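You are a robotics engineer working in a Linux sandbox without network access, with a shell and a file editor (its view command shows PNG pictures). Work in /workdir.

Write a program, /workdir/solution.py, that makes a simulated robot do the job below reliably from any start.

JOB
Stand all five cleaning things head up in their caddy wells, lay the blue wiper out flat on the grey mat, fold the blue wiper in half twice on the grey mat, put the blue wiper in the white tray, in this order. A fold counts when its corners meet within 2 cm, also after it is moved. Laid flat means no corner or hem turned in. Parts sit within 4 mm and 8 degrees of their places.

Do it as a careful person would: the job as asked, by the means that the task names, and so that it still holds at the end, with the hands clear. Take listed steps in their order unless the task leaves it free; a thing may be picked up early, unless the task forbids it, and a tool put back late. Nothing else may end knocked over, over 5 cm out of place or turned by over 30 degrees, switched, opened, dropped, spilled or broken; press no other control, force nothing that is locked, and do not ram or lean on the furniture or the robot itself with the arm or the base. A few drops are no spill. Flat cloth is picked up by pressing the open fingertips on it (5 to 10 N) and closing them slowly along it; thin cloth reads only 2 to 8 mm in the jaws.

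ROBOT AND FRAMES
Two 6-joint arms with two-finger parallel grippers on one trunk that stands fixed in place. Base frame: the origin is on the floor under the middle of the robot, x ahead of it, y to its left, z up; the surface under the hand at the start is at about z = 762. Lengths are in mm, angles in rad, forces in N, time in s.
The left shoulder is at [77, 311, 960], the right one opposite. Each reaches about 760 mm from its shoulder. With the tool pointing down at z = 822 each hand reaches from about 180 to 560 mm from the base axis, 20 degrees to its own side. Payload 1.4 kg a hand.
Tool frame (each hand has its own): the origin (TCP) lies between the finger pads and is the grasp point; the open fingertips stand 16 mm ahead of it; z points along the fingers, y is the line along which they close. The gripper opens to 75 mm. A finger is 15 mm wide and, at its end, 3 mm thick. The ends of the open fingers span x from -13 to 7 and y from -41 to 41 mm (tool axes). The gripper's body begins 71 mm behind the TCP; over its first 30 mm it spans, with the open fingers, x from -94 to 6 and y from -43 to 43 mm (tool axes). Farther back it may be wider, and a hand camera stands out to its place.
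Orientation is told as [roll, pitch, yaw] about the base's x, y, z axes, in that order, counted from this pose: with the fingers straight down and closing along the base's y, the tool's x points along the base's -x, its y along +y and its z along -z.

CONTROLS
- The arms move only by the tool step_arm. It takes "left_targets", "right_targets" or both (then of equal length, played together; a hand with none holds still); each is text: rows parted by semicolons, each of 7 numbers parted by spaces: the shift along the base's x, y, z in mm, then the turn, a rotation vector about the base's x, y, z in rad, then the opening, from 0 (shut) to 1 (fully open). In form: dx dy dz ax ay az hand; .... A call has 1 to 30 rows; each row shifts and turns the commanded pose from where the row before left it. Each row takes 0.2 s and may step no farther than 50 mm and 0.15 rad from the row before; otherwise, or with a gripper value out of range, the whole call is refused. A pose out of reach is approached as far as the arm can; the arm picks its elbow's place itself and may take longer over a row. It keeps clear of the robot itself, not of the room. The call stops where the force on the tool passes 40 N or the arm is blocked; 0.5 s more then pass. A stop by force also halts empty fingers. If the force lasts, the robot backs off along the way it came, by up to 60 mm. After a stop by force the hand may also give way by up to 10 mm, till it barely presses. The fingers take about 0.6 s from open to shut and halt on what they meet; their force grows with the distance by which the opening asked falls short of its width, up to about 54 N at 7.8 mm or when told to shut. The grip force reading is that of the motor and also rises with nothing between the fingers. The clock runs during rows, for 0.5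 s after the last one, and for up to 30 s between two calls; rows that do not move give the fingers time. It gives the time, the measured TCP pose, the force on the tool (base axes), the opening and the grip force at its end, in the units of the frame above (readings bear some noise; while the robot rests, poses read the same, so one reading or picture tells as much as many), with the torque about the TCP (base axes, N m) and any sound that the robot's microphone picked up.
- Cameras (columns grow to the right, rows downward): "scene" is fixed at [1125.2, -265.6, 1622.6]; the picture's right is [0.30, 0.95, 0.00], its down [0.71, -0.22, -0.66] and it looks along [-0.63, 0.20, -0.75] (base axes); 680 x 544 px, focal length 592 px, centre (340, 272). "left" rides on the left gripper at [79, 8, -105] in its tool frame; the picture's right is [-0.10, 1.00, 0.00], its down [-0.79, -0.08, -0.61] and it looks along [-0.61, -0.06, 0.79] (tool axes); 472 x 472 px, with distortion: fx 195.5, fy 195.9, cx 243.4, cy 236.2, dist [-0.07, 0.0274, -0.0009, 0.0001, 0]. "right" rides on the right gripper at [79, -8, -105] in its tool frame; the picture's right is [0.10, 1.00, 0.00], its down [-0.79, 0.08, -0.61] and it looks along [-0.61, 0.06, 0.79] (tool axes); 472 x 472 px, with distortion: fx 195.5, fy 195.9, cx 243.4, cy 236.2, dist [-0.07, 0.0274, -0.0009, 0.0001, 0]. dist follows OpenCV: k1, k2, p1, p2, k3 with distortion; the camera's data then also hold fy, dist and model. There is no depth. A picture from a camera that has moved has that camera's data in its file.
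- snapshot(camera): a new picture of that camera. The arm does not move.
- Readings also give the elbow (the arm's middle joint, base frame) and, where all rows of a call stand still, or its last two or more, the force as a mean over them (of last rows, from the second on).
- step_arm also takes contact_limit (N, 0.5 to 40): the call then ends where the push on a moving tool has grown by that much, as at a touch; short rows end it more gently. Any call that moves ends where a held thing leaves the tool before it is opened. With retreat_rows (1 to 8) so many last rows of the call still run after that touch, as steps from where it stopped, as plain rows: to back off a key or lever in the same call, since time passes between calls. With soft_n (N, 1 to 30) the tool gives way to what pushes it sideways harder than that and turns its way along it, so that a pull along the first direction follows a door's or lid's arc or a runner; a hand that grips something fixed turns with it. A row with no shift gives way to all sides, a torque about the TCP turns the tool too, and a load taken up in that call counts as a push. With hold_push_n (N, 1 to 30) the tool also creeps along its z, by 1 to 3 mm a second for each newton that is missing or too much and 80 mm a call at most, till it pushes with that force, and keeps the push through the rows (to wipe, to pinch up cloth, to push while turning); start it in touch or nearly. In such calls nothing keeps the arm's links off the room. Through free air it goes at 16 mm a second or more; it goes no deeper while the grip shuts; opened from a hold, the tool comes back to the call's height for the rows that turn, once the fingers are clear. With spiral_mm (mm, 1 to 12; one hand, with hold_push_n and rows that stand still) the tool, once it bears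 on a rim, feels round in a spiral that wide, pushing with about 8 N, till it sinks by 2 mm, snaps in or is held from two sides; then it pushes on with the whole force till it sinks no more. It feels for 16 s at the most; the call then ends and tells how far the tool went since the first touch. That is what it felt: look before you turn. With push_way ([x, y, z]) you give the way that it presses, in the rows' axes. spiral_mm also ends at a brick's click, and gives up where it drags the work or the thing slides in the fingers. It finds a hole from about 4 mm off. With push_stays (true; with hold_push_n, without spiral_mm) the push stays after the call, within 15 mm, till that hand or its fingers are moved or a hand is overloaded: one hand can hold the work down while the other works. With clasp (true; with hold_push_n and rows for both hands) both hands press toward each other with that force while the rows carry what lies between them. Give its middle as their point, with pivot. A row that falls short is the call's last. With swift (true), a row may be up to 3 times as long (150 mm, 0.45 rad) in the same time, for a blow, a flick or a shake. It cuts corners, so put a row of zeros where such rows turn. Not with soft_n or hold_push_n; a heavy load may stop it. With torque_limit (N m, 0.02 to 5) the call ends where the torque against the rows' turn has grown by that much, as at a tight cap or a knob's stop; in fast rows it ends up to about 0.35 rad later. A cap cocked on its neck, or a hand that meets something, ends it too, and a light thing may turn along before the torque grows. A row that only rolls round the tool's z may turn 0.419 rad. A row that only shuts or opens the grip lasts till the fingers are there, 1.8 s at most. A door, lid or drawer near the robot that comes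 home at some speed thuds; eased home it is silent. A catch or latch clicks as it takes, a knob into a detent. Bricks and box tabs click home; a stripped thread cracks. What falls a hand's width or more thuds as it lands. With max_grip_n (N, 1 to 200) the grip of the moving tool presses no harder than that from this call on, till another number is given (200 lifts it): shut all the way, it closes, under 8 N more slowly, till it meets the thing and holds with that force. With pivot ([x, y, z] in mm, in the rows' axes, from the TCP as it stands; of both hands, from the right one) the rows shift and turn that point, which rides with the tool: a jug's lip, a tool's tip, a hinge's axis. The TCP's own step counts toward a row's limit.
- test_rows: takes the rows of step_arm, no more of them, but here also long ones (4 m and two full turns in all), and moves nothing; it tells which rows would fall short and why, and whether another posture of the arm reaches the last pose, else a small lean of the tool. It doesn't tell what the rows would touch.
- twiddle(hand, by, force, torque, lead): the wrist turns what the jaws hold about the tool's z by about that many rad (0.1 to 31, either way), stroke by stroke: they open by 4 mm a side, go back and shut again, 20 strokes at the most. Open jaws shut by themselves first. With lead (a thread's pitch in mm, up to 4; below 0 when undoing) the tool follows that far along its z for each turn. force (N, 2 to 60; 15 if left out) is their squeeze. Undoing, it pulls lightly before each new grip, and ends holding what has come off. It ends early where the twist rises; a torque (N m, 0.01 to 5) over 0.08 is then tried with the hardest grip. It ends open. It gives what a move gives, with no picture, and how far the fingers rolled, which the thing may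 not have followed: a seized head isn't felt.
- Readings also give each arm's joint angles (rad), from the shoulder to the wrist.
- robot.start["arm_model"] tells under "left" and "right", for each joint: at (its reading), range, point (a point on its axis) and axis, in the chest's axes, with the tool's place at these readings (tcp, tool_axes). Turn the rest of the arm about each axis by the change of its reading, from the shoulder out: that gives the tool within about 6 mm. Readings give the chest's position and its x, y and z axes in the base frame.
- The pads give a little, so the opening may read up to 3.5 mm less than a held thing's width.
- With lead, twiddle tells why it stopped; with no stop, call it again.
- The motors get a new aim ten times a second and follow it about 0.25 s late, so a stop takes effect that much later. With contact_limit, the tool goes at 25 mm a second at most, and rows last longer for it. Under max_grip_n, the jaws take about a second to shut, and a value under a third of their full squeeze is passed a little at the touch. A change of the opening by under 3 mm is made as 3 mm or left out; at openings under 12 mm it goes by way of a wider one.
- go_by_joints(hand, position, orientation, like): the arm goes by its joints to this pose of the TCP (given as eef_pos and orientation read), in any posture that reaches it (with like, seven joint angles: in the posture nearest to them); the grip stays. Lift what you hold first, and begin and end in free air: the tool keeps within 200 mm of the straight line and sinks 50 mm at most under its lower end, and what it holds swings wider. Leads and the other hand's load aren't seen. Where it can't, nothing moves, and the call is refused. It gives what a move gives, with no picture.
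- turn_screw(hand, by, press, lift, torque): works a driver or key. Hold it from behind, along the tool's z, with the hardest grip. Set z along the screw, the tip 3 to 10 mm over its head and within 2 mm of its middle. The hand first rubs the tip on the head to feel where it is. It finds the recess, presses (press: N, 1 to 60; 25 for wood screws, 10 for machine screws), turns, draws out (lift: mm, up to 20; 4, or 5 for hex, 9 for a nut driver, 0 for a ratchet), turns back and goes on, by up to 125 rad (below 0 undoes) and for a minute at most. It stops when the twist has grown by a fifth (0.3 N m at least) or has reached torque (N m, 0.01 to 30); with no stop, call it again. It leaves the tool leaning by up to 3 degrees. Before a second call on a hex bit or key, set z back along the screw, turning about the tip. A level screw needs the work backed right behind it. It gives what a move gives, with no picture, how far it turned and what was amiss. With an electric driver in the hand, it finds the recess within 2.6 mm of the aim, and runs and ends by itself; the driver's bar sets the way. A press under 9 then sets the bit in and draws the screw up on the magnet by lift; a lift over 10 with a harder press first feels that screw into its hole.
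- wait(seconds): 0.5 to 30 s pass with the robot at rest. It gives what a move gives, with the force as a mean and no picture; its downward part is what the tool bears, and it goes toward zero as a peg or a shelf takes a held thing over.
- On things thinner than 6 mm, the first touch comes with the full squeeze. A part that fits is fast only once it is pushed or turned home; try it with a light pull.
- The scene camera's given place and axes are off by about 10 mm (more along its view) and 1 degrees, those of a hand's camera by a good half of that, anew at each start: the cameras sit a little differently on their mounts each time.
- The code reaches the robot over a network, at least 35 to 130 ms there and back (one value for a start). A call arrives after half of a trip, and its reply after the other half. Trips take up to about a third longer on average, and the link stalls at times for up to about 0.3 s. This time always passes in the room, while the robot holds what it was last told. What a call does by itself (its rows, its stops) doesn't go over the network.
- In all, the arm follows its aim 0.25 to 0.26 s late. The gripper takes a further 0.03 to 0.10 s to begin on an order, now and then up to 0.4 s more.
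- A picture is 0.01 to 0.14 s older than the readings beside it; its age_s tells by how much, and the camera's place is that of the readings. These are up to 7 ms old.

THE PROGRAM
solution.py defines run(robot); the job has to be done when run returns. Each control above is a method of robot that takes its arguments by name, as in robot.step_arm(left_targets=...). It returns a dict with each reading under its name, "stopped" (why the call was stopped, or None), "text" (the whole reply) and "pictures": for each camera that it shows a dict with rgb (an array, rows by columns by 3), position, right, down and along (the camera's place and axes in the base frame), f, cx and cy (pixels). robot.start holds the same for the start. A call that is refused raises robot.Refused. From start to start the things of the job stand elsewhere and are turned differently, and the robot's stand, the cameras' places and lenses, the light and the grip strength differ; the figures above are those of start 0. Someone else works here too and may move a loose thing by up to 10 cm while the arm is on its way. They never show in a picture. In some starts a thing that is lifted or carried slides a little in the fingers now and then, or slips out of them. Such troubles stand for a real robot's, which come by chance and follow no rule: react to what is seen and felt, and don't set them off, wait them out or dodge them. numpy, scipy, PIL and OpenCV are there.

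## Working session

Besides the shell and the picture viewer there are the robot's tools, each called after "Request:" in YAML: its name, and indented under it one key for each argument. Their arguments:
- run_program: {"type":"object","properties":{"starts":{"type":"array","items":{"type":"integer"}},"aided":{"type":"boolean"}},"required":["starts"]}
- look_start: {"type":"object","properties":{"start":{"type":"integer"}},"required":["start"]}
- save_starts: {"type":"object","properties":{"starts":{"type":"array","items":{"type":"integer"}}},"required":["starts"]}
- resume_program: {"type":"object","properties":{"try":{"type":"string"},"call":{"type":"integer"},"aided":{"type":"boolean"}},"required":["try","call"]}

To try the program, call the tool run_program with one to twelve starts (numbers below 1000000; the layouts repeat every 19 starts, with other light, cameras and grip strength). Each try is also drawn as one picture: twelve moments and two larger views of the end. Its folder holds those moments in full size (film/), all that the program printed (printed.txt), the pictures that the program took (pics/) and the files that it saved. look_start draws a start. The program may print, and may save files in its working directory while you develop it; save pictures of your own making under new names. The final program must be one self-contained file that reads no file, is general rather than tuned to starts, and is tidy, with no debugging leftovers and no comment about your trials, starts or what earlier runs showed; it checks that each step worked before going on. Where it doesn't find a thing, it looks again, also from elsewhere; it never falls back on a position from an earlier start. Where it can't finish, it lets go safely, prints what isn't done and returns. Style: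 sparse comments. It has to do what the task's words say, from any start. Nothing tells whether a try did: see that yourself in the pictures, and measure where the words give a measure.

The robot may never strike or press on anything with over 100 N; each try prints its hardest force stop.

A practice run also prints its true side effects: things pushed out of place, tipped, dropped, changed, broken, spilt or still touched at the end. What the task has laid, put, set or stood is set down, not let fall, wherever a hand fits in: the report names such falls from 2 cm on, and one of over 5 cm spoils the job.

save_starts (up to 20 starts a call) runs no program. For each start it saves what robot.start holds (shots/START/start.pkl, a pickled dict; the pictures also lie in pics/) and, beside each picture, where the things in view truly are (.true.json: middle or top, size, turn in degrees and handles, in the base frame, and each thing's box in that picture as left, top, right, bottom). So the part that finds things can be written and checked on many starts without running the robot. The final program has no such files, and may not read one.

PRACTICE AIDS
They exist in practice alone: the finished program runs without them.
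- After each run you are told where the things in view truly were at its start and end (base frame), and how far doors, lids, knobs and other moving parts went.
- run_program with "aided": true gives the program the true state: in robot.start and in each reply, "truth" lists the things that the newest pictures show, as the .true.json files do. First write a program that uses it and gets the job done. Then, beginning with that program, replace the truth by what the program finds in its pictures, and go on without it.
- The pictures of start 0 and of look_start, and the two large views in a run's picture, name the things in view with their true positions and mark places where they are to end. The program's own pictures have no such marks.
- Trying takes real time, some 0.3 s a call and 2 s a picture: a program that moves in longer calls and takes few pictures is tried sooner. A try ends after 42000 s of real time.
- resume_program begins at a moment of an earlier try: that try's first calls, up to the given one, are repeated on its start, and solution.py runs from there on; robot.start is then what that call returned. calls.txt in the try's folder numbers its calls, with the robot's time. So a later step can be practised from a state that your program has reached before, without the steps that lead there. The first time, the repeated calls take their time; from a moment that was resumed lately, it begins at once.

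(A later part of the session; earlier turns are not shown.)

```bash
cd /workdir && sed -n 1,270p src/cloth.py
```

```text
SIDE, HOOK = 294.0, vec(440, -150, MAT_TOP + 480)
# The fingertips close along `out`; with a share of 1 only the finger on that side travels.
Pinch = namedtuple("Pinch", "point out width share force tilt", defaults=(0.0, 8.5, 0.0))


def upright(yaw):
    return tool_pose((0, 0, 0), yaw)


def yaw_of(T):
    return bearing(level(T[:3, 1])) - np.pi / 2


def easiest(arm, point, width=0, force=3):
    """The pinch that asks the least of the wrist."""
    return Pinch(point, np.cross(Z, unit(level(point - arm.chain.base))), width, 0.0, force)


class Wiper:
    """Handles the blue wiper and lays it out flat."""

    def __init__(self, rig):
        self.rig, self.left, self.right = rig, rig.left, rig.right
        self.mat = rig.mat.pose[:3, 3]
        self.sideways = dict.fromkeys((self.right, self.left), -np.pi / 2)
        self.sheet, self.holds, self.doubled, self.layered, self.way = None, {}, False, False, 0
        self.random, self.doubt, self.curl = np.random.default_rng(0), 0, 0

    def survey(self, z=MAT_TOP):
        self.rig.park()
        STATE["tag"] = "survey"  #DBG
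        return self.glance(z)

    def glance(self, z):
        self.sheet = Sheet(self.rig.look("scene"), [body for name, body in self.rig.solids.items() if name != "tray"], z)
        report(self)  #DBG
        return self.sheet

    def stances(self, arm, pinch, facing, spare=8):
        """Ways for this hand to make the pinch, best first: cost and the poses above, at and after it."""
        found = []
        yaws = bearing(pinch.out) + vec(-1, 1) * np.pi / 2
        for yaw in yaws if facing is None else yaws[np.cos(yaws - facing) > 0]:
            for lean in (0, 0.1, -0.1, 0.2, -0.2, 0.3, -0.3, 0.4, -0.4, 0.5, 0.6, 0.7):
                T = at_tip(pinch.point, rot(pinch.tilt * np.cross(Z, pinch.out)) @ tool_pose((0, 0, 0), yaw, lean, yaw)[:3, :3])
                poses = np.array([shifted(T, 65 * Z), T, shifted(T, -pinch.out * pinch.share * pinch.width / 2)])
                if (arm.reaches(poses, spare / 100).all() and arm.reaches(arm.pushing(T, -pinch.force * Z), (spare - 8) / 300)
                        and room(arm.balls(poses, pinch.width), self.rig.solids.values()).min() > spare):
                    found.append((abs(lean) + 0.1 * abs(arm.joints_for(T)[5]), poses))
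        return sorted(found, key=lambda stance: stance[0])

    def choose(self, pinches, yaws=None, spare=8):
        options = [[(cost, arm, poses) for cost, poses in self.stances(arm, pinch, (yaws or {}).get(arm), spare)] for arm, pinch in pinches.items()]
        holding = [arm.balls([arm.aim]) for arm in self.holds if arm not in pinches]
        for choice in sorted(itertools.product(*options), key=lambda choice: sum(option[0] for option in choice)):
            balls = [arm.balls(poses, 45) for _, arm, poses in choice] + holding
            if len(balls) == 1 or apart(*balls).min() > 2 * spare:
                return {arm: poses for _, arm, poses in choice}
        return None

    def approach(self, aim, arms, yaws):
        """Brings the hands over the places that aim(sheet) names, and corrects these by a look from there."""
        rig, wanted = self.rig, lambda: {arm: pinch for arm, pinch in aim(self.sheet).items() if arm in arms}
        for arm in rig.arms.values():
            if arm not in arms and arm not in self.holds:
                rig.park(arm)
        pinches = wanted()
        poses = self.choose(pinches, yaws) or self.choose(pinches, yaws, 3)
        for _ in range(3):
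            if not poses:
                raise Trouble("the hands can't get at the blue wiper")
            for arm, pinch in pinches.items():
                rig.travel(arm, poses[arm][0], pinch.width / 75)
            STATE["tag"] = "hover"  #DBG
            for arm, pinch in pinches.items():
                self.sheet.refine(rig.learn(arm), pinch.point)
            planned, pinches = pinches, wanted()
            log("refined", [pinches[arm].point - planned[arm].point for arm in pinches])  #DBG
            yaws = {arm: yaw_of(poses[arm][1]) for arm in poses}
            poses = self.choose(pinches, yaws) or self.choose(pinches, yaws, 3)
            if poses and all(norm(pinches[arm].point - planned[arm].point) < 25 for arm in pinches):
                return pinches, poses
        raise Trouble("the blue wiper isn't where it was seen")

    def bedded(self, pinch, attempt):
        """The pinch, tilted so that both fingers bear where the mat's edge runs between them, and varied with each attempt."""
        inner, outer = (int(self.on_mat([pinch.point + way * pinch.width / 2 * pinch.out])) for way in (-1, 1))
        tilt = (inner - outer) * (0.035 + 0.03 * attempt) or (0, 0.04, -0.04)[attempt]
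        return pinch._replace(width=max(pinch.width, 34 + 8 * attempt), force=pinch.force + attempt, tilt=tilt)

    def take(self, aim, yaws=None):
        arms = list(aim(self.sheet))
        for attempt in range(3):
            self.pinch(*self.approach(lambda sheet: {arm: self.bedded(pinch, attempt) for arm, pinch in aim(sheet).items()}, arms, yaws))
            arms = [arm for arm in arms if arm.gap < 0.5]
            if not arms:
                return
            for arm in arms:
                log("NOTE MISSED", arm.side, attempt, self.holds[arm][0].tilt)  #DBG
                del self.holds[arm]
        raise Trouble("the fingers don't get hold of the blue wiper")

    def lower(self, goals, height=12):
        """Comes down to just over the poses; gives how far each hand has to aim aside to get there."""
        above = {arm: shifted(goal, height * Z) for arm, goal in goals.items()}
        self.rig.move(above, 20)
        self.rig.settle(above, 2.0, 2)
        return {arm: level(tip_of(arm.aim) - tip_of(above[arm])) for arm in goals}

    def pinch(self, pinches, poses):
        """Presses the fingertips on the cloth and closes them along it, so that it rises between them."""
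        rig, lags = self.rig, self.lower({arm: poses[arm][1] for arm in poses})
        # Rows without any shift would wait for the fingers.
        pushes = {arm: [shifted(arm.pushing(T, -pinch.force * Z), lags[arm] - k % 2 * 0.2 * Z)
                        for k, T in enumerate([poses[arm][1], *between(*poses[arm][1:], 7)])] for arm, pinch in pinches.items()}
        rig.move({arm: [shifted(poses[arm][1], lags[arm]), pushes[arm][0]] for arm in poses}, 8)
        STATE["tag"] = "pressed"; [log("pressed", arm.side, arm.tip - pinches[arm].point, arm.force) for arm in poses]  #DBG
        for rows in (7, 4, 2):
            closing = {arm: np.linspace(arm.opening, 0, rows + 1)[1:] for arm in poses}
            if rig.play({arm: path[-rows:] for arm, path in pushes.items()}, closing):
                break
        self.holds.update({arm: (pinches[arm], poses[arm][2]) for arm in poses})
        rig.grip({arm: 0.0 for arm in poses}, 3 if any(arm.opening for arm in poses) else 1)
        rig.move({arm: shifted(poses[arm][2], 25 * Z) for arm in poses}, 12)
        STATE["tag"] = "lifted"; [(self.rig.look(arm.side), log("lifted", arm.side, "GAP", arm.gap)) for arm in poses]  #DBG

    def check_holds(self):
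        if any(arm.gap < 0.5 for arm in self.holds):
            raise Trouble("the fingers don't hold the blue wiper")

    def route(self, goals, speed=20, square=False, starts=None):
        return {arm: leaned(arm, path, square) for arm, path in self.rig.plan(goals, speed, starts).items()}

    def carry(self, goals, speed=20, square=False):
        paths = self.route(goals, speed, square)
        if not self.rig.allows(paths, -4):
            raise Trouble("there is no room to carry the blue wiper")
        for _ in range(3):
            finished = self.rig.play(paths)
            self.check_holds()
            if finished:
                return
            if max(norm(arm.force) for arm in paths) > 25:
                break
            done = sum(np.linalg.norm(tip_of(path) - arm.tip, axis=1) for arm, path in paths.items()).argmin()
            paths = {arm: path[done:] for arm, path in paths.items()}
        raise Trouble("the arms were stopped with the blue wiper")

    def first_allowed(self, options, square=False, margin=10):
        """The first of these lists of poses that the arms can follow."""
        for goals in options:
            if self.rig.allows(self.route(goals, 45, square, {arm: poses[0] for arm, poses in goals.items()}), margin):
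                return goals
        raise Trouble("there is no room to lay the blue wiper down")

    def unpinch(self):
        """Opens the fingers along the surface, which draws the pleat between them flat again."""
        rig, paths, openings = self.rig, {}, {}
        for arm in self.holds:
            pinch, taken = self.holds[arm]
            out = unit(level(arm.aim[:3, :3] @ taken[:3, :3].T @ pinch.out))
            down = shifted(arm.aim, (pinch.point[2] - tip_of(arm.aim)[2]) * Z)
            paths[arm] = [down] + [arm.pushing(shifted(down, out * pinch.share * pinch.width * k / 16), -4 * Z) for k in (0, 0, *range(9))]
            openings[arm] = np.r_[0, 0, 0, np.linspace(0, pinch.width / 75, 9)]
        if not rig.play(paths, openings) and max(arm.gap for arm in paths) < 15:
            rig.play(paths, openings)
        STATE["tag"] = "opened"; [rig.look(arm.side) for arm in paths]  #DBG
        self.withdraw(*paths)

    def withdraw(self, *arms):
        openings = {arm: np.maximum(arm.opening, (0, 0, 0.3, 0.6)) for arm in arms}
        self.rig.play({arm: leaned(arm, between(arm.aim, shifted(arm.aim, 60 * Z), 4)) for arm in arms}, openings)
        for arm in arms:
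            del self.holds[arm]

    def let_go(self):
        """Leaves the wiper to one hand, which lays it down over the mat."""
        rig, arms = self.rig, sorted(self.holds, key=lambda arm: (arm.gap > 0.5, -arm.sign))
        for arm in arms:
            if arm is arms[-1] and arm.gap > 0.5 and arm.tip[2] > MAT_TOP + 40:
                spots = (vec(0, -30, max(arm.tip[2] - MAT_TOP, 200)), vec(-20, 60, 60), vec(-30, 130, 12))
                with suppress(Trouble):
                    rig.play(self.route({arm: [at_tip(self.place() + spot * vec(1, arm.sign, 1), upright(0)) for spot in spots]}, 25))
            rig.grip({arm: 0.5}, 3)
            del self.holds[arm]
            with suppress(Trouble):
                rig.play(self.route({arm: shifted(arm.aim, vec(0, 30 * arm.sign, 50))}, 15))
            with suppress(Trouble):
                rig.park(arm)

    def tighten(self, expected, square=False):
        """Moves the hands apart until the cloth between them is taut; gives their distance."""
        for _ in range(14):
            way = unit(level(self.left.tip - self.right.tip))
            self.carry({arm: shifted(arm.aim, way * arm.sign * 8) for arm in self.holds}, square=square)
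            span = norm(self.left.tip - self.right.tip)
            if norm(tip_of(self.left.aim) - tip_of(self.right.aim)) - span > (14 if span > expected else 26):
                break
        log("span %.0f" % span, self.left.force, self.right.force)  #DBG
        return span

    def along_edge(self, sheet, corner, turn):
        """A pinch on the edge, a little way counter-clockwise from a corner; a narrow, light one takes the top layer alone."""
        along = unit(sheet.ring[(corner.index + 45) % len(sheet.ring)] - corner.point)
        inward = np.cross(Z, along)
        point = sheet.edge_point(corner.point + 75 * along, -inward) + (16 + 18 * abs(turn)) * inward
        return Pinch(point, rot(turn * Z) @ -along, *((34, 0.0, 6.5) if self.layered else (54,)))

    def anywhere(self, arm):
        """A pinch on the part of the wiper that is nearest to this arm."""
        spots = sorted(0.6 * self.sheet.ring[::15] + 0.4 * self.sheet.middle, key=lambda spot: norm(spot - arm.chain.base))
        for spot in spots:
            pinch = easiest(arm, spot, 40, 7)
            if self.choose({arm: pinch}):
                return {arm: pinch}
        raise Trouble(f"the {arm.side} hand can't get at the blue wiper")

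    def hang_up(self):
        """Lifts the wiper high with the right hand, by its edge, so that no corner is crushed."""
        arm, side = self.right, Y + self.layered * X
        tips = sorted(self.sheet.corners, key=lambda corner: 25 * corner.angle - corner.point @ side + self.random.normal(0, self.doubt))
        # The broad sides of the fingers face away from the heap, or they would clamp its folds.
        facing = lambda pinch: {arm: bearing(np.cross(Z, pinch.out))}

        def handy(sheet, point, leeway):
            pinch = lambda turn: self.along_edge(sheet, sheet.corner_near(point), turn)
            able = lambda turn: all(self.choose({arm: pinch(turn + more)}, facing(pinch(turn))) for more in {-leeway, leeway})
            return next(map(pinch, filter(able, (0, -0.2, 0.2, -0.4, 0.4, -0.6, -0.8))), None)

        tip, first = next(((tip, pinch) for tip in tips if (pinch := handy(self.sheet, tip.point, 0.12))), (None, None))
        judge(self, "drag", tip.point if tip else self.sheet.middle)  #DBG
        if tip:
            self.take(lambda sheet: {arm: handy(sheet, tip.point, 0) or first}, facing(first))
        else:
            nearest = self.anywhere(arm)
            self.take(lambda sheet: nearest)
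        halfway = at_tip((arm.tip + HOOK) / 2 + 80 * Z, upright(wrap(yaw_of(arm.aim)) / 2))
        self.carry({arm: [shifted(arm.aim, 100 * Z), halfway, at_tip(HOOK, upright(-0.5))]}, 30)

    def hanging(self, view, centre):
        """The hanging wiper's picture, cast on an upright plane through this point; and that plane's level axis."""
        across = unit(np.cross(centre - view.eye, Z))
        heights, runs = np.arange(MAT_TOP + 40, HOOK[2] - 40, 2.0), np.arange(-130, 131, 2.0)
        grid = level(centre) + heights[:, None, None] * Z + runs[:, None] * across
        labels, count = ndimage.label(view.evidence(grid, "wiper")[0] > 0.5)
        if not count:
            raise Trouble("the hanging wiper isn't in sight")
        return grid[labels == 1 + np.bincount(labels.ravel())[1:].argmax()], across

    def lowest(self, views, guess):
        """Where the views' rays through the wiper's lowest point meet."""
        rays = []
        for view in views:
            points = self.hanging(view, guess)[0]
            rays.append(unit(points[points[:, 2] < points[:, 2].min() + 5].mean(0) - view.eye))
        asides = [np.eye(3) - np.outer(ray, ray) for ray in rays]
        return np.linalg.solve(sum(asides) + 0.003 * np.eye(3), sum(aside @ view.eye for aside, view in zip(asides, views)) + 0.003 * guess)

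    def section(self, views, point):
        """The middle, the length and the heading of the wiper's level section near this point."""
        axes, ends = [], []
        for view in views:
            points, across = self.hanging(view, point)
            runs = (points[np.abs(points[:, 2] - point[2]) < 4] - point) @ across
            if not len(runs):
                raise Trouble("the hanging wiper isn't in sight")
            axes.append(across[:2])
            ends.append((runs.min(), runs.max()))
        middle = np.linalg.lstsq(np.r_[axes, 0.2 * np.eye(2)], np.r_[np.mean(ends, 1), 0, 0], rcond=None)[0]
        widths = np.ptp(ends, axis=1)
```

```bash
cd /workdir && sed -n '271,$p' src/cloth.py
```

```text
        chords = [(length, way) for length in range(50, 101, 10) for way in np.arange(-2.7, 0.35, 0.1)]
        length, way = min(chords, key=lambda chord: norm(np.hypot(chord[0] * (axes @ heading(chord[1])[:2]), 22) - widths) + abs(chord[0] - 75) / 5)
        log("NOTE section", widths.round(), middle.round(), length, round(way, 1))  #DBG
        return point + vec(*middle, 0), length, way

    def catch(self):
        """Takes the hanging wiper in the left hand, by its edge just above the lowest corner."""
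        rig, arm, views, tip = self.rig, self.left, [], HOOK - 300 * Z
        facing = lambda point, way, back: at_tip(point - back * heading(way), tool_pose((0, 0, 0), way, 1.4, way)[:3, :3])
        STATE["tag"] = "air"  #DBG
        for way in (-1.7, -0.5, -1.1):
            rig.travel(arm, facing(tip + 60 * Z, way, 125), 1.0)
            rig.wait(0.5)
            views.append(rig.look(arm.side))
            tip = self.lowest(views, tip)
            self.layered = HOOK[2] - tip[2] < 185
            if self.layered:
                raise Trouble("the blue wiper hangs folded")
        rig.look("scene"); log("NOTE tip", (tip - HOOK).round(), arm.side, (own_corners(rig) - tip).round().astype(int).tolist())  #DBG
        middle, length, way = self.section(views, tip + 48 * Z)
        edge = middle - (length / 2 - 20) * heading(way)
        way = np.clip(way, -1.7, -0.6)
        rig.travel(arm, facing(edge, way, 70))
        rig.settle({arm: facing(edge, way, 70)}, 3, 1)
        rig.move({arm: shifted(arm.aim, 70 * heading(way))}, 14)
        rig.look(arm.side)  #DBG
        rig.grip({arm: 0.0}, 6)
        rig.look("scene"); log("NOTE caught", arm.gap, (own_corners(rig) - arm.tip).round().astype(int).tolist())  #DBG
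        if arm.gap > 0.5:
            self.holds[arm] = None
        return arm in self.holds

    def offer(self):
        """Turns the hanging wiper until the left hand catches it."""
        for spin in (-0.5, 0.5, -1.3, 1.3):
            self.carry({self.right: at_tip(HOOK, upright(spin))}, 30)
            if self.catch():
                return
            self.rig.play(self.route({self.left: shifted(self.left.aim, -110 * self.left.aim[:3, 2])}))
        raise Trouble("the left hand doesn't catch the blue wiper")

    def lay(self, way, yaws):
        """Hangs the wiper taut between the hands and draws it down on the mat, going ahead (1) or back (-1)."""
        def poses(spots, span):
            splays = [np.interp(spot[2] - MAT_TOP, (40, 250), (0, 0.25)) for spot in spots]
            return {arm: [at_tip(spot + arm.sign * span / 2 * Y, rot(-arm.sign * splay * X) @ upright(yaws[arm])[:3, :3])
                          for spot, splay in zip(spots, splays)] for arm in yaws}

        span, middle = norm(self.left.tip - self.right.tip), vec(400, self.mat[1] - 15, MAT_TOP)
        rises = (poses([middle + vec(dx, 0, z), middle + 320 * Z], span) for z in (200, 120) for dx in (0, 50, -50))
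        rise = self.first_allowed(({arm: [arm.aim, shifted(arm.aim, 50 * Z), *path] for arm, path in rise.items()} for rise in rises), True, 0)
        self.carry(rise, 25, square=True)
        span = self.tighten(SIDE - 82, square=True)
        STATE["tag"] = "hang"; self.rig.look("scene")  #DBG
        shifts = ((0, 0), (15, 0), (-15, 0), (0, -15), (30, 0), (-30, 0), (-15, -25), (15, -25), (0, -50))
        steps = lambda drag: ((SIDE + drag, SIDE + 2), (SIDE + drag - 70, SIDE - 26), (drag - 10, 45), (drag - 45, 20), (0, 6))
        lays = self.first_allowed((poses([self.place(dx, dy) + vec(way * (SIDE / 2 - 10 - back), 0, z) for back, z in steps(drag)], span)
                                   for drag in (100, 80, 60) for dx, dy in shifts), True, 5)
        self.carry(lays, square=True)
        STATE["tag"] = "down"; self.rig.look("scene")  #DBG

    def place(self, dx=0, dy=0):
        """Where on the mat the wiper is to lie: within easy reach, and away from the caddy."""
        caddy = self.rig.solids["caddy"]
        crowded = caddy.gap(self.mat + np.outer(np.linspace(-150, 150, 7), X) + vec(0, SIDE / 2, 10)).min() < 110
        return self.mat + vec(np.clip(430 - self.mat[0], -15, 15) + dx, (-28 if crowded else np.clip(-self.mat[1], -12, 12)) + dy, 0)

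    def pair(self, first, second):
        """Pinches at two points that close along the line between them."""
        right, left = sorted((first, second), key=lambda point: point[1])
        share = np.clip((norm(left - right) - 165) / 45, 0, 1)
        return {self.right: Pinch(right, unit(right - left), 45, share), self.left: Pinch(left, unit(left - right), 45, share)}

    def at_hem(self, sheet, first, second):
        """Pinches on the edge between two corners, which follow each other counter-clockwise."""
        first, second = (sheet.corner_near(point).point for point in (first, second))
        along = unit(second - first)
        edges = [sheet.edge_point(point, np.cross(along, Z)) for point in (first + 31 * along, second - 31 * along)]
        return self.pair(*(edge + 11 * np.cross(Z, along) for edge in edges))

    def hems(self):
        """Pairs of corners that may be the ends of a clean hem, the likeliest first."""
        sheet, found = self.sheet, []
        for a, b in itertools.permutations(sheet.corners, 2):
            along, edge = b.point - a.point, sheet.stretch(a.index, b.index)
            bulge = np.cross(edge - a.point, unit(along))[:, 2]
            if 230 < norm(along) < SIDE + 30 and len(edge) * sheet.CELL < 1.5 * norm(along) and abs(unit(along)[1]) > 0.4:
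                cost = (abs(norm(along) - SIDE) / 40 + np.abs(np.r_[bulge[:30], bulge[-30:]]).max() / 15 + np.ptp(bulge) / 70
                        + sum(max(0, abs(corner.angle - 1.55) - 0.15) for corner in (a, b)) * 2 + 0.1 * (along[1] < 0) + 0.7 * (along[1] * self.way > 0))
                if self.doubled:
                    # The crease lies nearest, and a true corner has trailed farthest.
                    cost += (sheet.ring[:, 0].max() - max(a.point[0], b.point[0])) / 40 + 0.8 * (along[0] > 30) + 3 * (along[1] < 0)
                found.append((cost, a.point, b.point))
        return sorted(found, key=lambda hem: hem[0])

    def on_mat(self, points=None, margin=0):
        return (np.abs(apply(inv(self.rig.mat.pose), self.sheet.ring if points is None else points)[:, :2]) < MAT_HALF - margin).all()

    def nearer_first(self, point):
        return sorted(self.rig.arms.values(), key=lambda arm: -arm.sign * point[1])

    def examine(self, corners):
        """Improves the outline round these corners by a close look at each."""
        rig = self.rig
        for corner in sorted(corners, key=lambda corner: -corner[0]):
            arm = self.nearer_first(corner)[0]
            far = corner[0] > self.sheet.middle[0]
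            goals = (leaned(arm, at_tip(corner + vec(-20 if far else 75, 0, z), upright(0)))[0] for z in (60, 100, 140))
            goal = next((goal for goal in goals if room(arm.balls([goal], 75), rig.solids.values()).min() > 12), None)
            if goal is not None:
                if apart(arm.balls([goal], 75), rig.other(arm).balls([rig.other(arm).aim])).min() < 60:
                    rig.park(rig.other(arm))
                rig.travel(arm, goal, 1.0)
                STATE["tag"] = "examine"  #DBG
                self.sheet.refine(rig.learn(arm), corner, 130)

    def stance(self, pinch, arms):
        return next(((arm, stances[0][1]) for arm in arms if (stances := self.stances(arm, pinch, None))), (None, None))

    def iron(self, corner, out, reach):
        """Pins the cloth with one finger, sweeps a turned-up corner outward with the other and presses it down."""
        rig, width, tilt = self.rig, min(75, reach - 6), 0.15
        pinch = Pinch(corner - (reach - width / 2 - 9) * out, out, width, 1 + 18 / width, 4, -tilt)
        arm, poses = self.stance(pinch, self.nearer_first(corner))
        if not arm:
            return
        _, end, begin = poses
        rig.park(rig.other(arm))
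        rig.travel(arm, leaned(arm, shifted(begin, 65 * Z))[0], 0.0)
        STATE["tag"] = "hover"; rig.look(arm.side)  #DBG
        lag = self.lower({arm: begin}, 25)[arm]
        swept = shifted(end, width / 2 * tilt * Z)
        flat = at_tip(tip_of(end), rot((tilt + 0.03) * np.cross(Z, out)) @ end[:3, :3])
        pushes = [arm.pushing(T, -pinch.force * Z) for T in [begin, begin, *between(begin, swept, 8), *between(swept, flat, 3), flat, flat]]
        path = np.array([shifted(T, lag) for T in [*between(shifted(begin, 25 * Z), begin, 3), *pushes]])
        rig.play({arm: leaned(arm, path, True, 0.02)}, {arm: np.r_[[0] * 4, np.linspace(0, 1, 9), [1] * 5] * width / 75})
        STATE["tag"] = "opened"; rig.look(arm.side); log("ironed", arm.tip - tip_of(flat), arm.force)  #DBG
        rig.play(self.route({arm: shifted(arm.aim, 65 * Z)}, 15))

    def press(self, poses):
        """Sets shut fingers lightly down on the wiper."""
        for arm in poses:
            self.rig.travel(arm, poses[arm][0], 0.0)
        downs = {arm: poses[arm][1] for arm in poses}
        lags = self.lower(downs)
        self.rig.move({arm: [shifted(T, lags[arm]), shifted(arm.pushing(T, -3 * Z), lags[arm])] for arm, T in downs.items()}, 8)

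    def smooth(self, done):
        """Strokes two corners apart that lie too near each other, which draws a ripple out; gives their numbers."""
        rig, corners = self.rig, self.sheet.quad()
        spots = corners + 50 * unit(self.sheet.middle - corners)
        lacks = [(SIDE * np.sqrt(2 - (i - j) % 2) - norm(corners[i] - corners[j]), i, j)
                 for i, j in itertools.permutations(range(4), 2) if i // 2 <= j // 2 and {i, j} not in done]
        for lack, i, j in sorted(lacks, reverse=True):
            if lack > 15 and (poses := self.choose({self.right: easiest(self.right, spots[i]), self.left: easiest(self.left, spots[j])})):
                stroke = min(lack / 2 + 18, 32) * unit(spots[j] - spots[i])
                with suppress(Trouble):
                    downs = {arm: poses[arm][1] for arm in poses}
                    paths = self.route({arm: shifted(T, arm.sign * stroke) for arm, T in downs.items()}, 5, starts=downs)
                    if rig.clearance(paths, 0).min() > 5:
                        rig.park()
                        self.press(poses)
                        STATE["tag"] = "smooth"; before = {arm: arm.tip for arm in poses}  #DBG
                        rig.play({arm: [arm.pushing(T, -4 * Z) for T in path] for arm, path in paths.items()})
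                        log("NOTE smooth", i, j, round(lack), [round((arm.tip - before[arm]) @ unit(stroke)) for arm in poses], *[arm.force for arm in poses])  #DBG
                        rig.play(self.route({arm: shifted(arm.pose, 50 * Z) for arm in poses}, 12))
                        return {i, j}
        return None

    def flaws(self):
        """How far the spread wiper is from flat in size and along its hems; how blunt the corners are, which curl and which are turned in."""
        sheet = self.sheet
        corners = lambda: (sheet.misfit(SIDE, SIDE)[2], [sheet.corner_near(corner).angle for corner in sheet.quad()])
        from_afar = corners()
        self.examine(sheet.quad())
        blunt, angles = np.stack([from_afar, corners()], 1)
        size, stray, _ = sheet.misfit(SIDE, SIDE)
        log("NOTE flaws", round(size), round(stray), *blunt.round(), angles.sum(0), "true", miss_of(self))  #DBG
        # A near corner that stands up looks whole from beyond, but blunt from close by.
        standing = (2 * blunt[1] - blunt[0]) * (1, 0, 0, 1)
        turned = (angles.sum(0) > 4.1) & (blunt.min(0) > 7) | (blunt.min(0) > 13) | (standing > 30)
        if standing.max() > 7:
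            self.curl = np.sign(standing[3] - standing[0])
        return size, stray, blunt.max(0), turned | (standing > 8.5) | (blunt.max(0) >= 10) & (blunt.min(0) >= 5), turned

    def across(self, sheet, share):
        """Pinches on the left and right hems, this share of the way from the near corners to the far ones."""
        corners, pinches = sheet.quad(), {}
        for arm, near, far in ((self.right, *corners[:2]), (self.left, *corners[:1:-1])):
            along = unit(far - near)
            out = arm.sign * np.cross(Z, along)
            point = sheet.edge_point(near + share * (far - near), out) - 20 * out
            pinches[arm] = Pinch(point, heading(max(bearing(along), bearing(point - arm.chain.base) - 0.45)), 42)
        return pinches

    def abreast(self, yaws, spots, span, lean=0.3):
        """Poses with the hands to the left and right of these spots, tilted ahead as they near the level z = 0."""
        tilts = [np.interp(spot[2], (30, 120), (0.7, 0)) for spot in spots]
        leans = {self.right: 0.3, self.left: lean} if yaws is self.sideways else dict.fromkeys(yaws, 0)
        return {arm: [at_tip(spot + arm.sign * span / 2 * Y, rot(-tilt * Y) @ tool_pose((0, 0, 0), yaw, leans[arm], -arm.sign * np.pi / 2)[:3, :3])
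                      for spot, tilt in zip(spots, tilts)] for arm, yaw in yaws.items()}

    def lay_doubled(self, yaws, drop, ends=None):
        """Draws the hanging wiper taut and lays it down toward the robot, doubled along the line between the hands."""
        def lay(lean, drag, end, aside):
            steps = ((drop + drag, drop + 7), (drop + drag - 80, drop - 21), (drag - 35, 40), (drag - 70, 20), (0, 8))
            spots = np.array([vec(back, 0, z) for back, z in steps])
            if slanting:
                # A corner hangs beyond each hand: the left one is trailed out sideways, the right one is kept off the mat.
                spots += [(0, 20, 0), (0, 20, 0), (0, 20, 25), (0, -5, 15), (0, -40, 3)]
            spots[0, 1] += aside
            paths = self.abreast(yaws, spots, span, lean)
            paths[self.right] = [shifted(T, slanting * z * Z) for T, z in zip(paths[self.right], (0, 0, 25, 40, 52))]
            return {arm: end @ [*path, shifted(path[-1], vec(0, 45 * arm.sign, 7))] for arm, path in paths.items()}

        def hangs_free(drag, end, aside):
            edge = apply(end, np.array([(drop + drag - back, aside + np.sign(aside) * (SIDE / 2 - back), 20) for back in (0, 30)]))
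            return not aside or min(solid.gap(edge).min() for solid in self.rig.solids.values()) > 3

        slanting, span = yaws is not self.sideways, self.tighten(SIDE - 42) + 5
        STATE["tag"] = "hang"; self.rig.look("scene")  #DBG
        if ends is None:
            x, y = max(self.mat[0] - 170, 315), min(self.place()[1], self.mat[1] - np.clip(self.mat[1] / 2, -12, 42))
            ends = [pose((x + dx, y + dy, MAT_TOP)) for dx in (0, 15, 30, 50) for dy in (0, 15, -10, 30, -30, 55, -55)]
        # A curled near corner would be tucked under, unless the hem comes down moving away from that side.
        asides = [self.curl * aside for aside in (80, 60, 40) if self.curl and not slanting] + [0]
        ways = ((drag, end, aside) for aside in asides for drag in (110, 95, 80, 60) for end in ends)
        paths = self.first_allowed((lay(lean, *way) for way in ways if hangs_free(*way) for lean in (0.3, 0.05)), False, 4)
        log("NOTE brush", self.curl, (tip_of(paths[self.right][0]) - tip_of(paths[self.right][4])).round())  #DBG
        self.carry({arm: path[:-1] for arm, path in paths.items()}, 18)
        STATE["tag"] = "down"; self.rig.look("scene")  #DBG

    def slip_off(self, *arms):
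        """Draws the fingers sideways off the crease."""
        left = unit(level(self.left.tip - self.right.tip))
        paths = self.route({arm: [arm.aim, shifted(arm.aim, 45 * arm.sign * left + 7 * Z)] for arm in arms}, 8)
        self.rig.play(paths, {arm: max(0.2, arm.opening) for arm in arms})
        self.withdraw(*arms)
        self.doubled, self.way = not self.holds, 0

    def lift_ridge(self, share):
        self.take(lambda sheet: self.across(sheet, share), self.sideways)
        x, y, _ = (self.left.tip + self.right.tip) / 2
        middle = vec(x, min(y, 45), MAT_TOP + share * SIDE + 10)
        self.carry(self.abreast(self.sideways, [middle], norm(self.left.tip - self.right.tip)))

    def lay_slanting(self):
        """Doubles the wiper along a line beside its diagonal, which leaves one whole hem bare."""
        left, right = self.left, self.right
        yaws = {right: -1.2, left: -np.pi / 2}
        self.hang_up()
        self.offer()
        self.carry(self.abreast(yaws, [vec(440, self.mat[1] / 2 - 20, MAT_TOP + 290)], norm(left.tip - right.tip) - 20))
        self.lay_doubled(yaws, 243)
        self.rig.grip({right: 0.5}, 4)
        self.slip_off(right, left)

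    def lay_square(self, limit):
        """Lays the wiper out by its best hem, if there is one that the hands can get at."""
        log("NOTE hems", [round(float(h[0]), 1) for h in self.hems()[:3]])  #DBG
        yaws = {self.right: 0.0, self.left: 0.0}
        for cost, first, second in self.hems():
            if cost < limit and self.choose(self.at_hem(self.sheet, first, second), yaws):
                judge(self, "hem", first, second)  #DBG
                self.take(lambda sheet: self.at_hem(sheet, first, second), yaws)
                self.doubled, self.way = False, np.sign(second[1] - first[1])
                self.lay(self.way, yaws)
                self.unpinch()
                return True
        return False

    def tidy(self):
        """Strokes out ripples and irons curled corners; tells whether the wiper then lies flat, and whether a corner stays turned in."""
        stroked, ironed, self.curl = [], False, 0
        while True:
            size, stray, blunt, curled, turned = self.flaws()
            if len(stroked) < 3 and blunt.max() < 27 and (pair := self.smooth(stroked)):
                stroked.append(pair)
            elif curled.any() and size < 24 and not ironed:
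                ironed = True
                for corner, depth in zip(self.sheet.quad()[curled], blunt[curled]):
                    with suppress(Trouble):
                        self.iron(corner, unit(corner - self.sheet.middle), np.clip(2 * depth + 15, 52, 81))
            else:
                return size < 18 and stray < 9 and not turned.any() and self.on_mat(), turned.any() and size < 24 and stray < 30
            self.survey()

    def turn_over(self, share):
        """Brings the underside up, so that what was tucked under can be ironed."""
        self.lift_ridge(share)
        self.lay_doubled(self.sideways, share * SIDE - 21)
        self.slip_off(self.right, self.left)
        self.survey()
        corners = self.sheet.quad()
        self.examine(corners[1:3])
        for k, blunt in zip((1, 2), self.sheet.misfit(SIDE, share * SIDE)[2][1:3]):
            log("NOTE turned", k, round(blunt))  #DBG
            if blunt > 9:
                out = unit(unit(corners[k] - corners[k - 1]) + unit(corners[k] - corners[k + 1]))
                self.iron(corners[k], out, np.clip(2 * blunt + 15, 52, 81))
        self.survey()
        self.lay_square(6)

    def spread(self):
        lays = self.doubt = 0
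        for left in range(40, -1, -1):
            late()  #DBG
            try:
                sheet = self.survey()
                checkpoint(self.rig, "spread", doubled=self.doubled, layered=self.layered, stage=0)  #DBG
                flat, turned = self.tidy() if max(sheet.misfit(SIDE, SIDE)[:2]) < 40 else (False, False)
                if flat:
                    return
                if not left:
                    break
                lays += 1
                shares = [share for share in (0.69, 0.64, 0.57) if turned and self.choose(self.across(self.sheet, share), self.sideways)]
                if lays < 6 and shares:
                    self.turn_over(shares[0])
                elif lays > 4 or sheet.area < (0.4 if self.doubled else 0.75) * SIDE ** 2 or not self.lay_square(2.6):
                    lays = 0
                    self.lay_slanting()
            except Trouble as trouble:  #DBG
                log("TROUBLE", trouble, why())  #DBG
                """  #DBG
            except Trouble:
                """  #DBG
                self.doubled &= not self.holds
                self.let_go()
            self.doubt = 40
        raise Trouble("the blue wiper could not be laid flat")
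```

```bash
cd /workdir && cat src/sheet.py src/main.py src/debug.py
```

```text
def crossing(first, second):
    """Where two level lines, each a point and a direction, meet."""
    (p, u), (q, v) = first, second
    sine = np.cross(u, v)[2]
    return p + u * np.cross(q - p, v)[2] / (sine if abs(sine) > 1e-3 else 1e-3)


def line_through(points):
    ux, uy, x, y = cv2.fitLine(np.float32(points[:, :2]), cv2.DIST_HUBER, 2.0, 0.01, 0.01).ravel()
    return vec(x, y, MAT_TOP), vec(ux, uy, 0)


Corner = namedtuple("Corner", "index point inward angle")


class Sheet:
    """The wiper's outline as seen from above, pieced together from pictures."""

    CELL = 2.0
    GRID = np.stack(np.meshgrid(np.arange(140, 900, CELL), np.arange(-720, 520, CELL), [MAT_TOP], indexing="ij"), -1)[:, :, 0]

    def __init__(self, view, solids=(), z=MAT_TOP):
        self.z = z
        self.blue, self.shown = view.evidence(self.GRID + (z + 1.5 - MAT_TOP) * Z, "wiper")
        for solid in solids:
            self.blue[solid.gap(self.GRID + 5 * Z) < 5] = 0
        self.trace()

    def refine(self, view, centre, radius=90):
        """Takes a part of the outline from a closer picture; what stands up is cut back by both pictures."""
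        near = np.linalg.norm((self.GRID - centre)[..., :2], axis=-1) < radius
        blue, shown = view.evidence(self.GRID[near] + (self.z + 1.5 - MAT_TOP) * Z, "wiper")
        if shown[self.blue[near] > 0.5].any() and blue[shown & (self.blue[near] > 0.5)].mean() < 0.4:
            raise Trouble("the blue wiper isn't where it was seen")
        self.blue[near] = np.where(shown, np.minimum(blue, ndimage.maximum_filter(self.blue, 9)[near]), self.blue[near])
        self.trace()

    def trace(self):
        mask = cv2.morphologyEx(np.uint8(self.blue > 0.55), cv2.MORPH_OPEN, np.ones((2, 2), np.uint8), anchor=(0, 0))
        mask = np.roll(mask, (1, 1), (0, 1))
        contour = max(cv2.findContours(mask, cv2.RETR_EXTERNAL, cv2.CHAIN_APPROX_NONE)[0], key=cv2.contourArea, default=None)
        if contour is None or cv2.contourArea(contour) * self.CELL ** 2 < 4000:
            raise Trouble("the blue wiper isn't in sight")
        ring = ndimage.gaussian_filter1d(self.GRID[contour[:, 0, 1], contour[:, 0, 0]], 1.0, axis=0, mode="wrap")
        twice = np.cross(ring, np.roll(ring, -1, 0))[:, 2].sum()
        ring = np.concatenate([ring, ring[:1]])[::1 if twice > 0 else -1]
        run = np.r_[0, np.cumsum(np.linalg.norm(np.diff(ring, axis=0), axis=1))]
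        self.ring = np.stack([np.interp(np.arange(0, run[-1], self.CELL), run, ring[:, k]) for k in range(3)], 1)
        self.area = abs(twice) / 2 + run[-1] * self.CELL / 2
        self.box = np.c_[cv2.boxPoints(cv2.minAreaRect(np.float32(self.ring[:, :2]))), np.full(4, MAT_TOP)]
        self.middle = self.box.mean(0)
        self.corners = self.find_corners()

    def stretch(self, first, last):
        return self.ring[np.arange(first, first + (last - first) % len(self.ring) + 1) % len(self.ring)]

    def find_corners(self):
        before, after = (unit(np.roll(self.ring, k, 0) - self.ring) for k in (12, -12))
        angles = np.arctan2(np.cross(after, before)[:, 2], (after * before).sum(1)) % (2 * np.pi)
        corners = []
        for k in np.flatnonzero((angles == ndimage.minimum_filter1d(angles, 21, mode="wrap")) & (angles < 2.5)):
            point = crossing(line_through(self.stretch(k - 14, k - 3)), line_through(self.stretch(k + 3, k + 14)))
            corners.append(Corner(k, point if norm(point - self.ring[k]) < 7 else self.ring[k], unit(before[k] + after[k]), angles[k]))
        return corners

    def corner_near(self, point):
        return min(self.corners, key=lambda corner: norm(corner.point - point) + 15 * corner.angle)

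    def edge_point(self, point, out):
        """The outermost place of the outline on a line through the point."""
        aside = np.abs(np.cross(self.ring - point, out)[:, 2])
        reach = ((self.ring - point) @ out)[aside < max(6, aside.min() + 1)]
        return point + out * np.median(reach[reach > reach.max() - 8])

    def quad(self):
        """The corners at which the outline's sides would meet: near right, far right, far left, near left."""
        corners = self.box[np.argsort([bearing(corner - self.middle) for corner in self.box])]
        for reach in (40, 20):
            lines = []
            for a, b in zip(corners, np.roll(corners, -1, 0)):
                along, across = (self.ring - a) @ (b - a) / norm(b - a) ** 2, np.cross(self.ring - a, unit(b - a))[:, 2]
                side = self.ring[(np.abs(along - 0.5) < 0.42) & (np.abs(across) < reach)]
                lines.append(line_through(side) if len(side) > 20 else (a, unit(b - a)))
            corners = np.array([crossing(lines[k - 1], lines[k]) for k in range(4)])
        return corners

    def misfit(self, length, width):
        """By how many mm the outline departs from a rectangle: in its sides' lengths, in their course, and at each corner."""
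        corners = self.quad()
        ends = np.roll(corners, -1, 0)
        sides = np.linalg.norm(ends - corners, axis=1)
        size = min(np.abs(sides - np.tile(pair, 2)).max() for pair in ((length, width), (width, length)))
        gaps = np.linalg.norm(self.ring[:, None] - corners, axis=2)
        strays = np.abs([np.cross(self.ring - a, unit(b - a))[:, 2] for a, b in zip(corners, ends)]).min(0)
        return float(size), float(strays[gaps.min(1) > 30].max()), gaps.min(0)
def prepare(rig):
    """Finds the mat and the tray, and measures both arms against the mat."""
    if not rig.find_mat():
        rig.park()
        if not rig.find_mat():
            raise Trouble("the grey mat isn't in sight")
    rig.park(rig.left)
    for arm in (rig.right, rig.left):
        rig.calibrate(arm)
        e = arm.error; log(arm.side, len(arm.sightings), len(arm.tips), np.degrees(e[:6]), e[6:9], np.degrees(e[9:12]), e[12:15], np.degrees(e[15:18]))  #DBG
        rig.park(arm)
    locate_tray(rig)
    checkpoint(rig, "cal")  #DBG


def work(rig, undone):
    """Does the job, striking each step off the list once the pictures show it done."""
    if not RESUME: prepare(rig)  #DBG
    if "stage" not in STATE.get("more", {}): left = Stower(rig).stow_all(); log("LEFT", left); seats(rig)  #DBG
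    else: left = []  #DBG
    """  #DBG
    prepare(rig)
    left = Stower(rig).stow_all()
    """  #DBG
    if left:
        raise Trouble("not in the caddy: " + ", ".join(left))
    del undone[0]
    folder = Folder(rig)
    folder.__dict__.update(STATE.get("more", {}))  #DBG
    try:
        folder.finish()
        while log("NOTE DONE") or rig.reply["t"] < CYCLE: folder.stage, folder.layered = 0, True; folder.finish()  #DBG
    finally:
        del undone[:folder.stage]


def run(robot):
    undone = ["standing the cleaning things in their wells", "laying the blue wiper out flat", "the first fold",
              "the second fold", "putting the blue wiper in the tray"]
    rig, STATE["more"] = restore(robot) if RESUME else (Rig(Spy(robot)), {})  #DBG
    """  #DBG
    rig = Rig(robot)
    """  #DBG
    try:
        work(rig, undone)
    except (Trouble, robot.Refused) as trouble:
        print(f"Stopped: {trouble}.")
        log("TROUBLE END", trouble, why())  #DBG
        with suppress(Trouble, robot.Refused):
            rig.park()
    except Late: log("TROUBLE LATE")  #DBG
    except Exception: import traceback; log(traceback.format_exc()[-700:]); print("EXCEPTION")  #DBG
    log("NOTE END", len(undone)); dump(rig)  #DBG
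    print("Not done: " + "; ".join(undone) + "." if undone else "The job is done.")
import pickle, sys, os, base64, zlib
np.set_printoptions(precision=1, suppress=True, linewidth=200)
LOG = []
STATE = {}
def log(*a):
    with open("dbg.txt", "a") as f:
        print("[%.0f #%d]" % (STATE["rig"].reply.get("t", 0), STATE["rig"].robot.n) if "rig" in STATE else "", *a, file=f)
class Spy:
    def __init__(s, robot):
        s.r = robot; s.start = robot.start; s.Refused = robot.Refused; s.truth = robot.start.get("truth"); s.n = 0
    def __getattr__(s, name):
        f = getattr(s.r, name)
        def call(**k):
            r = f(**k); s.n += 1
            if name == "snapshot": s.truth = r.get("truth")
            return r
        return call
def record(rig, view, picture):
    STATE["rig"] = rig
    view.number = rig.robot.n
    LOG.append(dict(n=rig.robot.n, cam=view.name, view=view, lens={k: v for k, v in picture.items() if k != "rgb"}, gain=rig.gains[view.name].copy(),
                    truth=rig.robot.truth, tools={s: a.pose for s, a in rig.arms.items()}, gaps={s: a.gap for s, a in rig.arms.items()},
                    joints={s: a.joints for s, a in rig.arms.items()}, t=rig.reply.get("t"), tag=STATE.get("tag")))
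    for e in LOG[-12:-11]:
        if "view" in e: e["pose"] = e.pop("view").pose
def dump(rig, **more):
    out = [{**{k: v for k, v in e.items() if k != "view"}, **({"pose": e["view"].pose} if "view" in e else {})} for e in LOG]
    arms = {s: dict(error=a.error, doubt=a.doubt, mount=a.mount, tips=[t[:2] for t in a.tips], sightings=a.sightings) for s, a in rig.arms.items()}
    start = {k: v for k, v in rig.robot.start.items() if k != "pictures"}
    pickle.dump(dict(log=out, arms=arms, mat=rig.mat.pose if rig.mat else None, scene=rig.scene_pose, start=start, gains=rig.gains, **more), open("log.pkl", "wb"))
def truth(rig, name):
    return next((t for t in rig.robot.truth or [] if name in t["name"]), None)
def checkpoint(rig, name, **more):
    """Saves what a resumed run needs."""
    st = STATE.get("start") or rig.robot.start
    start = {k: v for k, v in st.items() if k not in ("pictures", "text")}
    start["pictures"] = {c: {**p, "rgb": np.zeros((4, 4, 3), np.uint8)} for c, p in st["pictures"].items()}
    arms = {s: dict(error=a.error, doubt=a.doubt, sightings=a.sightings, tips=[t[:2] for t in a.tips], opening=a.opening, command=a.command) for s, a in rig.arms.items()}
    pickle.dump(dict(n=rig.robot.n, t=rig.reply.get('t', 0), start=start, arms=arms, mat=rig.mat.pose, scene=rig.scene_pose, gains=rig.gains, solids={n: b.pose for n, b in rig.solids.items()}, more=more), open(f"cp_{rig.robot.n:04d}_{name}.pkl", "wb"))
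def restore(robot):
    Ds = [pickle.loads(zlib.decompress(base64.b64decode(r))) for r in RESUME]
    D = min(Ds, key=lambda D: sum(norm(np.array(D['start']['arm_model'][s]['tcp']) * 0 + D['arms'][s]['command'][:3, 3] - robot.start[s + '_eef_pos']) for s in SIDES) + 10 * abs(D.get('t', 0) - robot.start['t']))
    spy = Spy(robot); now = spy.start; spy.start = STATE["start"] = D["start"]; spy.n = D["n"]
    rig = Rig(spy); STATE["rig"] = rig
    rig.mat, rig.scene_pose, rig.gains = Body(MAT, D["mat"]), D["scene"], D["gains"]
    rig.solids = {n: Body({**SHAPES, 'caddy': CADDY, 'tray': TRAY, 'rest': REST}[n], T) for n, T in D.get('solids', {}).items()}
    rig.note(now)
    for s, a in rig.arms.items():
        a.__dict__.update(D["arms"][s]); v = View(D["start"]["pictures"][s]); a.tips = [(*t, v.pixels) for t in a.tips]
    return rig, D["more"]
def fixed(rig, p):
    c = np.array(next(t for t in rig.robot.start['truth'] if t['name'] == 'grey mat')['top']); c[2] = MAT_TOP
    return apply(rig.mat.pose @ inv(pose(c)), p)
def own_corners(rig):
    t = truth(rig, 'blue wiper')
    return t and fixed(rig, np.array(t['own_corners']))
def report(w):
    t = truth(w.rig, 'blue wiper'); S = w.sheet
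    if not t: return log('SURVEY area %.2f' % (S.area / SIDE ** 2), np.hstack(S.misfit(SIDE, SIDE)).round())
    c = STATE['own'] = own_corners(w.rig); d = np.linalg.norm(c[:, None] - c, axis=2); q = S.quad()
    log('SURVEY open', t['lies_open'], 'area %.2f' % (S.area / SIDE ** 2), 'misfit', np.hstack(S.misfit(SIDE, SIDE)).round(), 'quad', np.linalg.norm(q - np.roll(q, 1, 0), axis=1).round(),
        'D', d[np.triu_indices(4, 1)].round(), 'z', (c[:, 2] - MAT_TOP).round(), 'top', t['top_z'])
def miss_of(w):
    if 'own' not in STATE: return ''
    return np.linalg.norm(w.sheet.quad()[:, None] - STATE['own'], axis=2).min(1).round()
def pairs(w, tag):
    c = own_corners(w.rig)
    if c is None: return log('PAIRS', tag, 'unseen')
    d = np.linalg.norm(c[:, None] - c, axis=2)[np.triu_indices(4, 1)]; e = np.linalg.norm((c[:, None] - c)[..., :2], axis=2)[np.triu_indices(4, 1)]
    log('PAIRS', tag, d[d < 100].round(), 'xy', e[d < 100].round(), 'rel', (c - vec(*c[0, :2], MAT_TOP)).round().astype(int).tolist())
def judge(w, what, *points):
    LOG[-1].setdefault('marks', []).extend(points)
    if 'own' in STATE:
        d = np.linalg.norm((np.array(points)[:, None] - STATE['own'])[..., :2], axis=2); log('CHOICE', what, d.argmin(1), d.min(1).round())
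def why():
    if 'asked' not in STATE: return ''
    rig, paths, o = STATE['asked']; b = {a: a.balls(np.array(paths[a]) if a in paths else [a.aim], o.get('gap')) for a in rig.arms.values()}; out = []
    for a, p in paths.items():
        q = a.joints_for(np.array(p)); m = a.chain.margin(q); j = np.minimum(q - a.chain.range[:, 0] - vec(0, 0, .25, 0, .1, 0), a.chain.range[:, 1] - q)[m.argmin()].argmin()
        near = min((room(b[a], [s]).min(), n) for n, s in rig.solids.items())
        out.append('%s reach %.2f %d/%d j%d beam %.0f room %.0f %s' % (a.side[0], m.min(), m.argmin(), len(m), j, room(b[a], []).min(), *near))
    return '; '.join(out) + ' apart %.0f' % apart(*b.values()).min()
RESUME = None
def compare(rig, tag, name, b, *more):
    t = truth(rig, name)
    if b is None: return log(tag, name, 'NONE')
    LOG[-1].setdefault('bodies', {})[name] = b.pose
    d = '' if not t else '%s tilt %.0f/%.0f' % (apply(b.pose, t['size'][2] / 2 * Z) - fixed(rig, np.array(t['centre'])), np.degrees(np.arccos(b.pose[2, 2])), t['tilt'])
    log(tag, name.split()[-1][:3], 's%.2f f%.0f u%.2f' % (b.share, b.found, b.support), d, *more)
def seats(rig):
    T = {}
    for e in LOG[-6:]: T.update({t['name']: t for t in e['truth'] or []})
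    if 'cleaning caddy' not in T: return
    c = T['cleaning caddy']; C = pose(c['centre'], rot(np.radians(c['yaw']) * Z)); out = []
    for n in SHAPES:
        t = next((t for k, t in T.items() if n in k), None)
        out.append(n.split()[1][:3] + (' ?' if not t else ' %s t%.0f' % ((apply(inv(C), t['centre']) - vec(WELLS[n][0], 0, t['size'][2] / 2 - 18)).round().astype(int).tolist(), t['tilt'])))
    log('SEATS', *out)
def trace(rig, arm, rows, o):
    with open('trace.txt', 'a') as f:
        q = arm.chain.inverse(arm.command)
        print('#%d %.1f %s n%d' % (rig.robot.n, rig.reply['t'], arm.side[0], len(rows)), 'd', np.sum(rows, 0)[:3], 'lag', (arm.command - arm.reading)[:3, 3], 'q', np.degrees(q - arm.joints).round(2).tolist(), 'F', arm.force, o or '', rig.reply['stopped'] or '', file=f)
CAP, CYCLE = 2200, 0
class Late(Exception): pass
def late():
    if STATE["rig"].reply["t"] > CAP: raise Late
```

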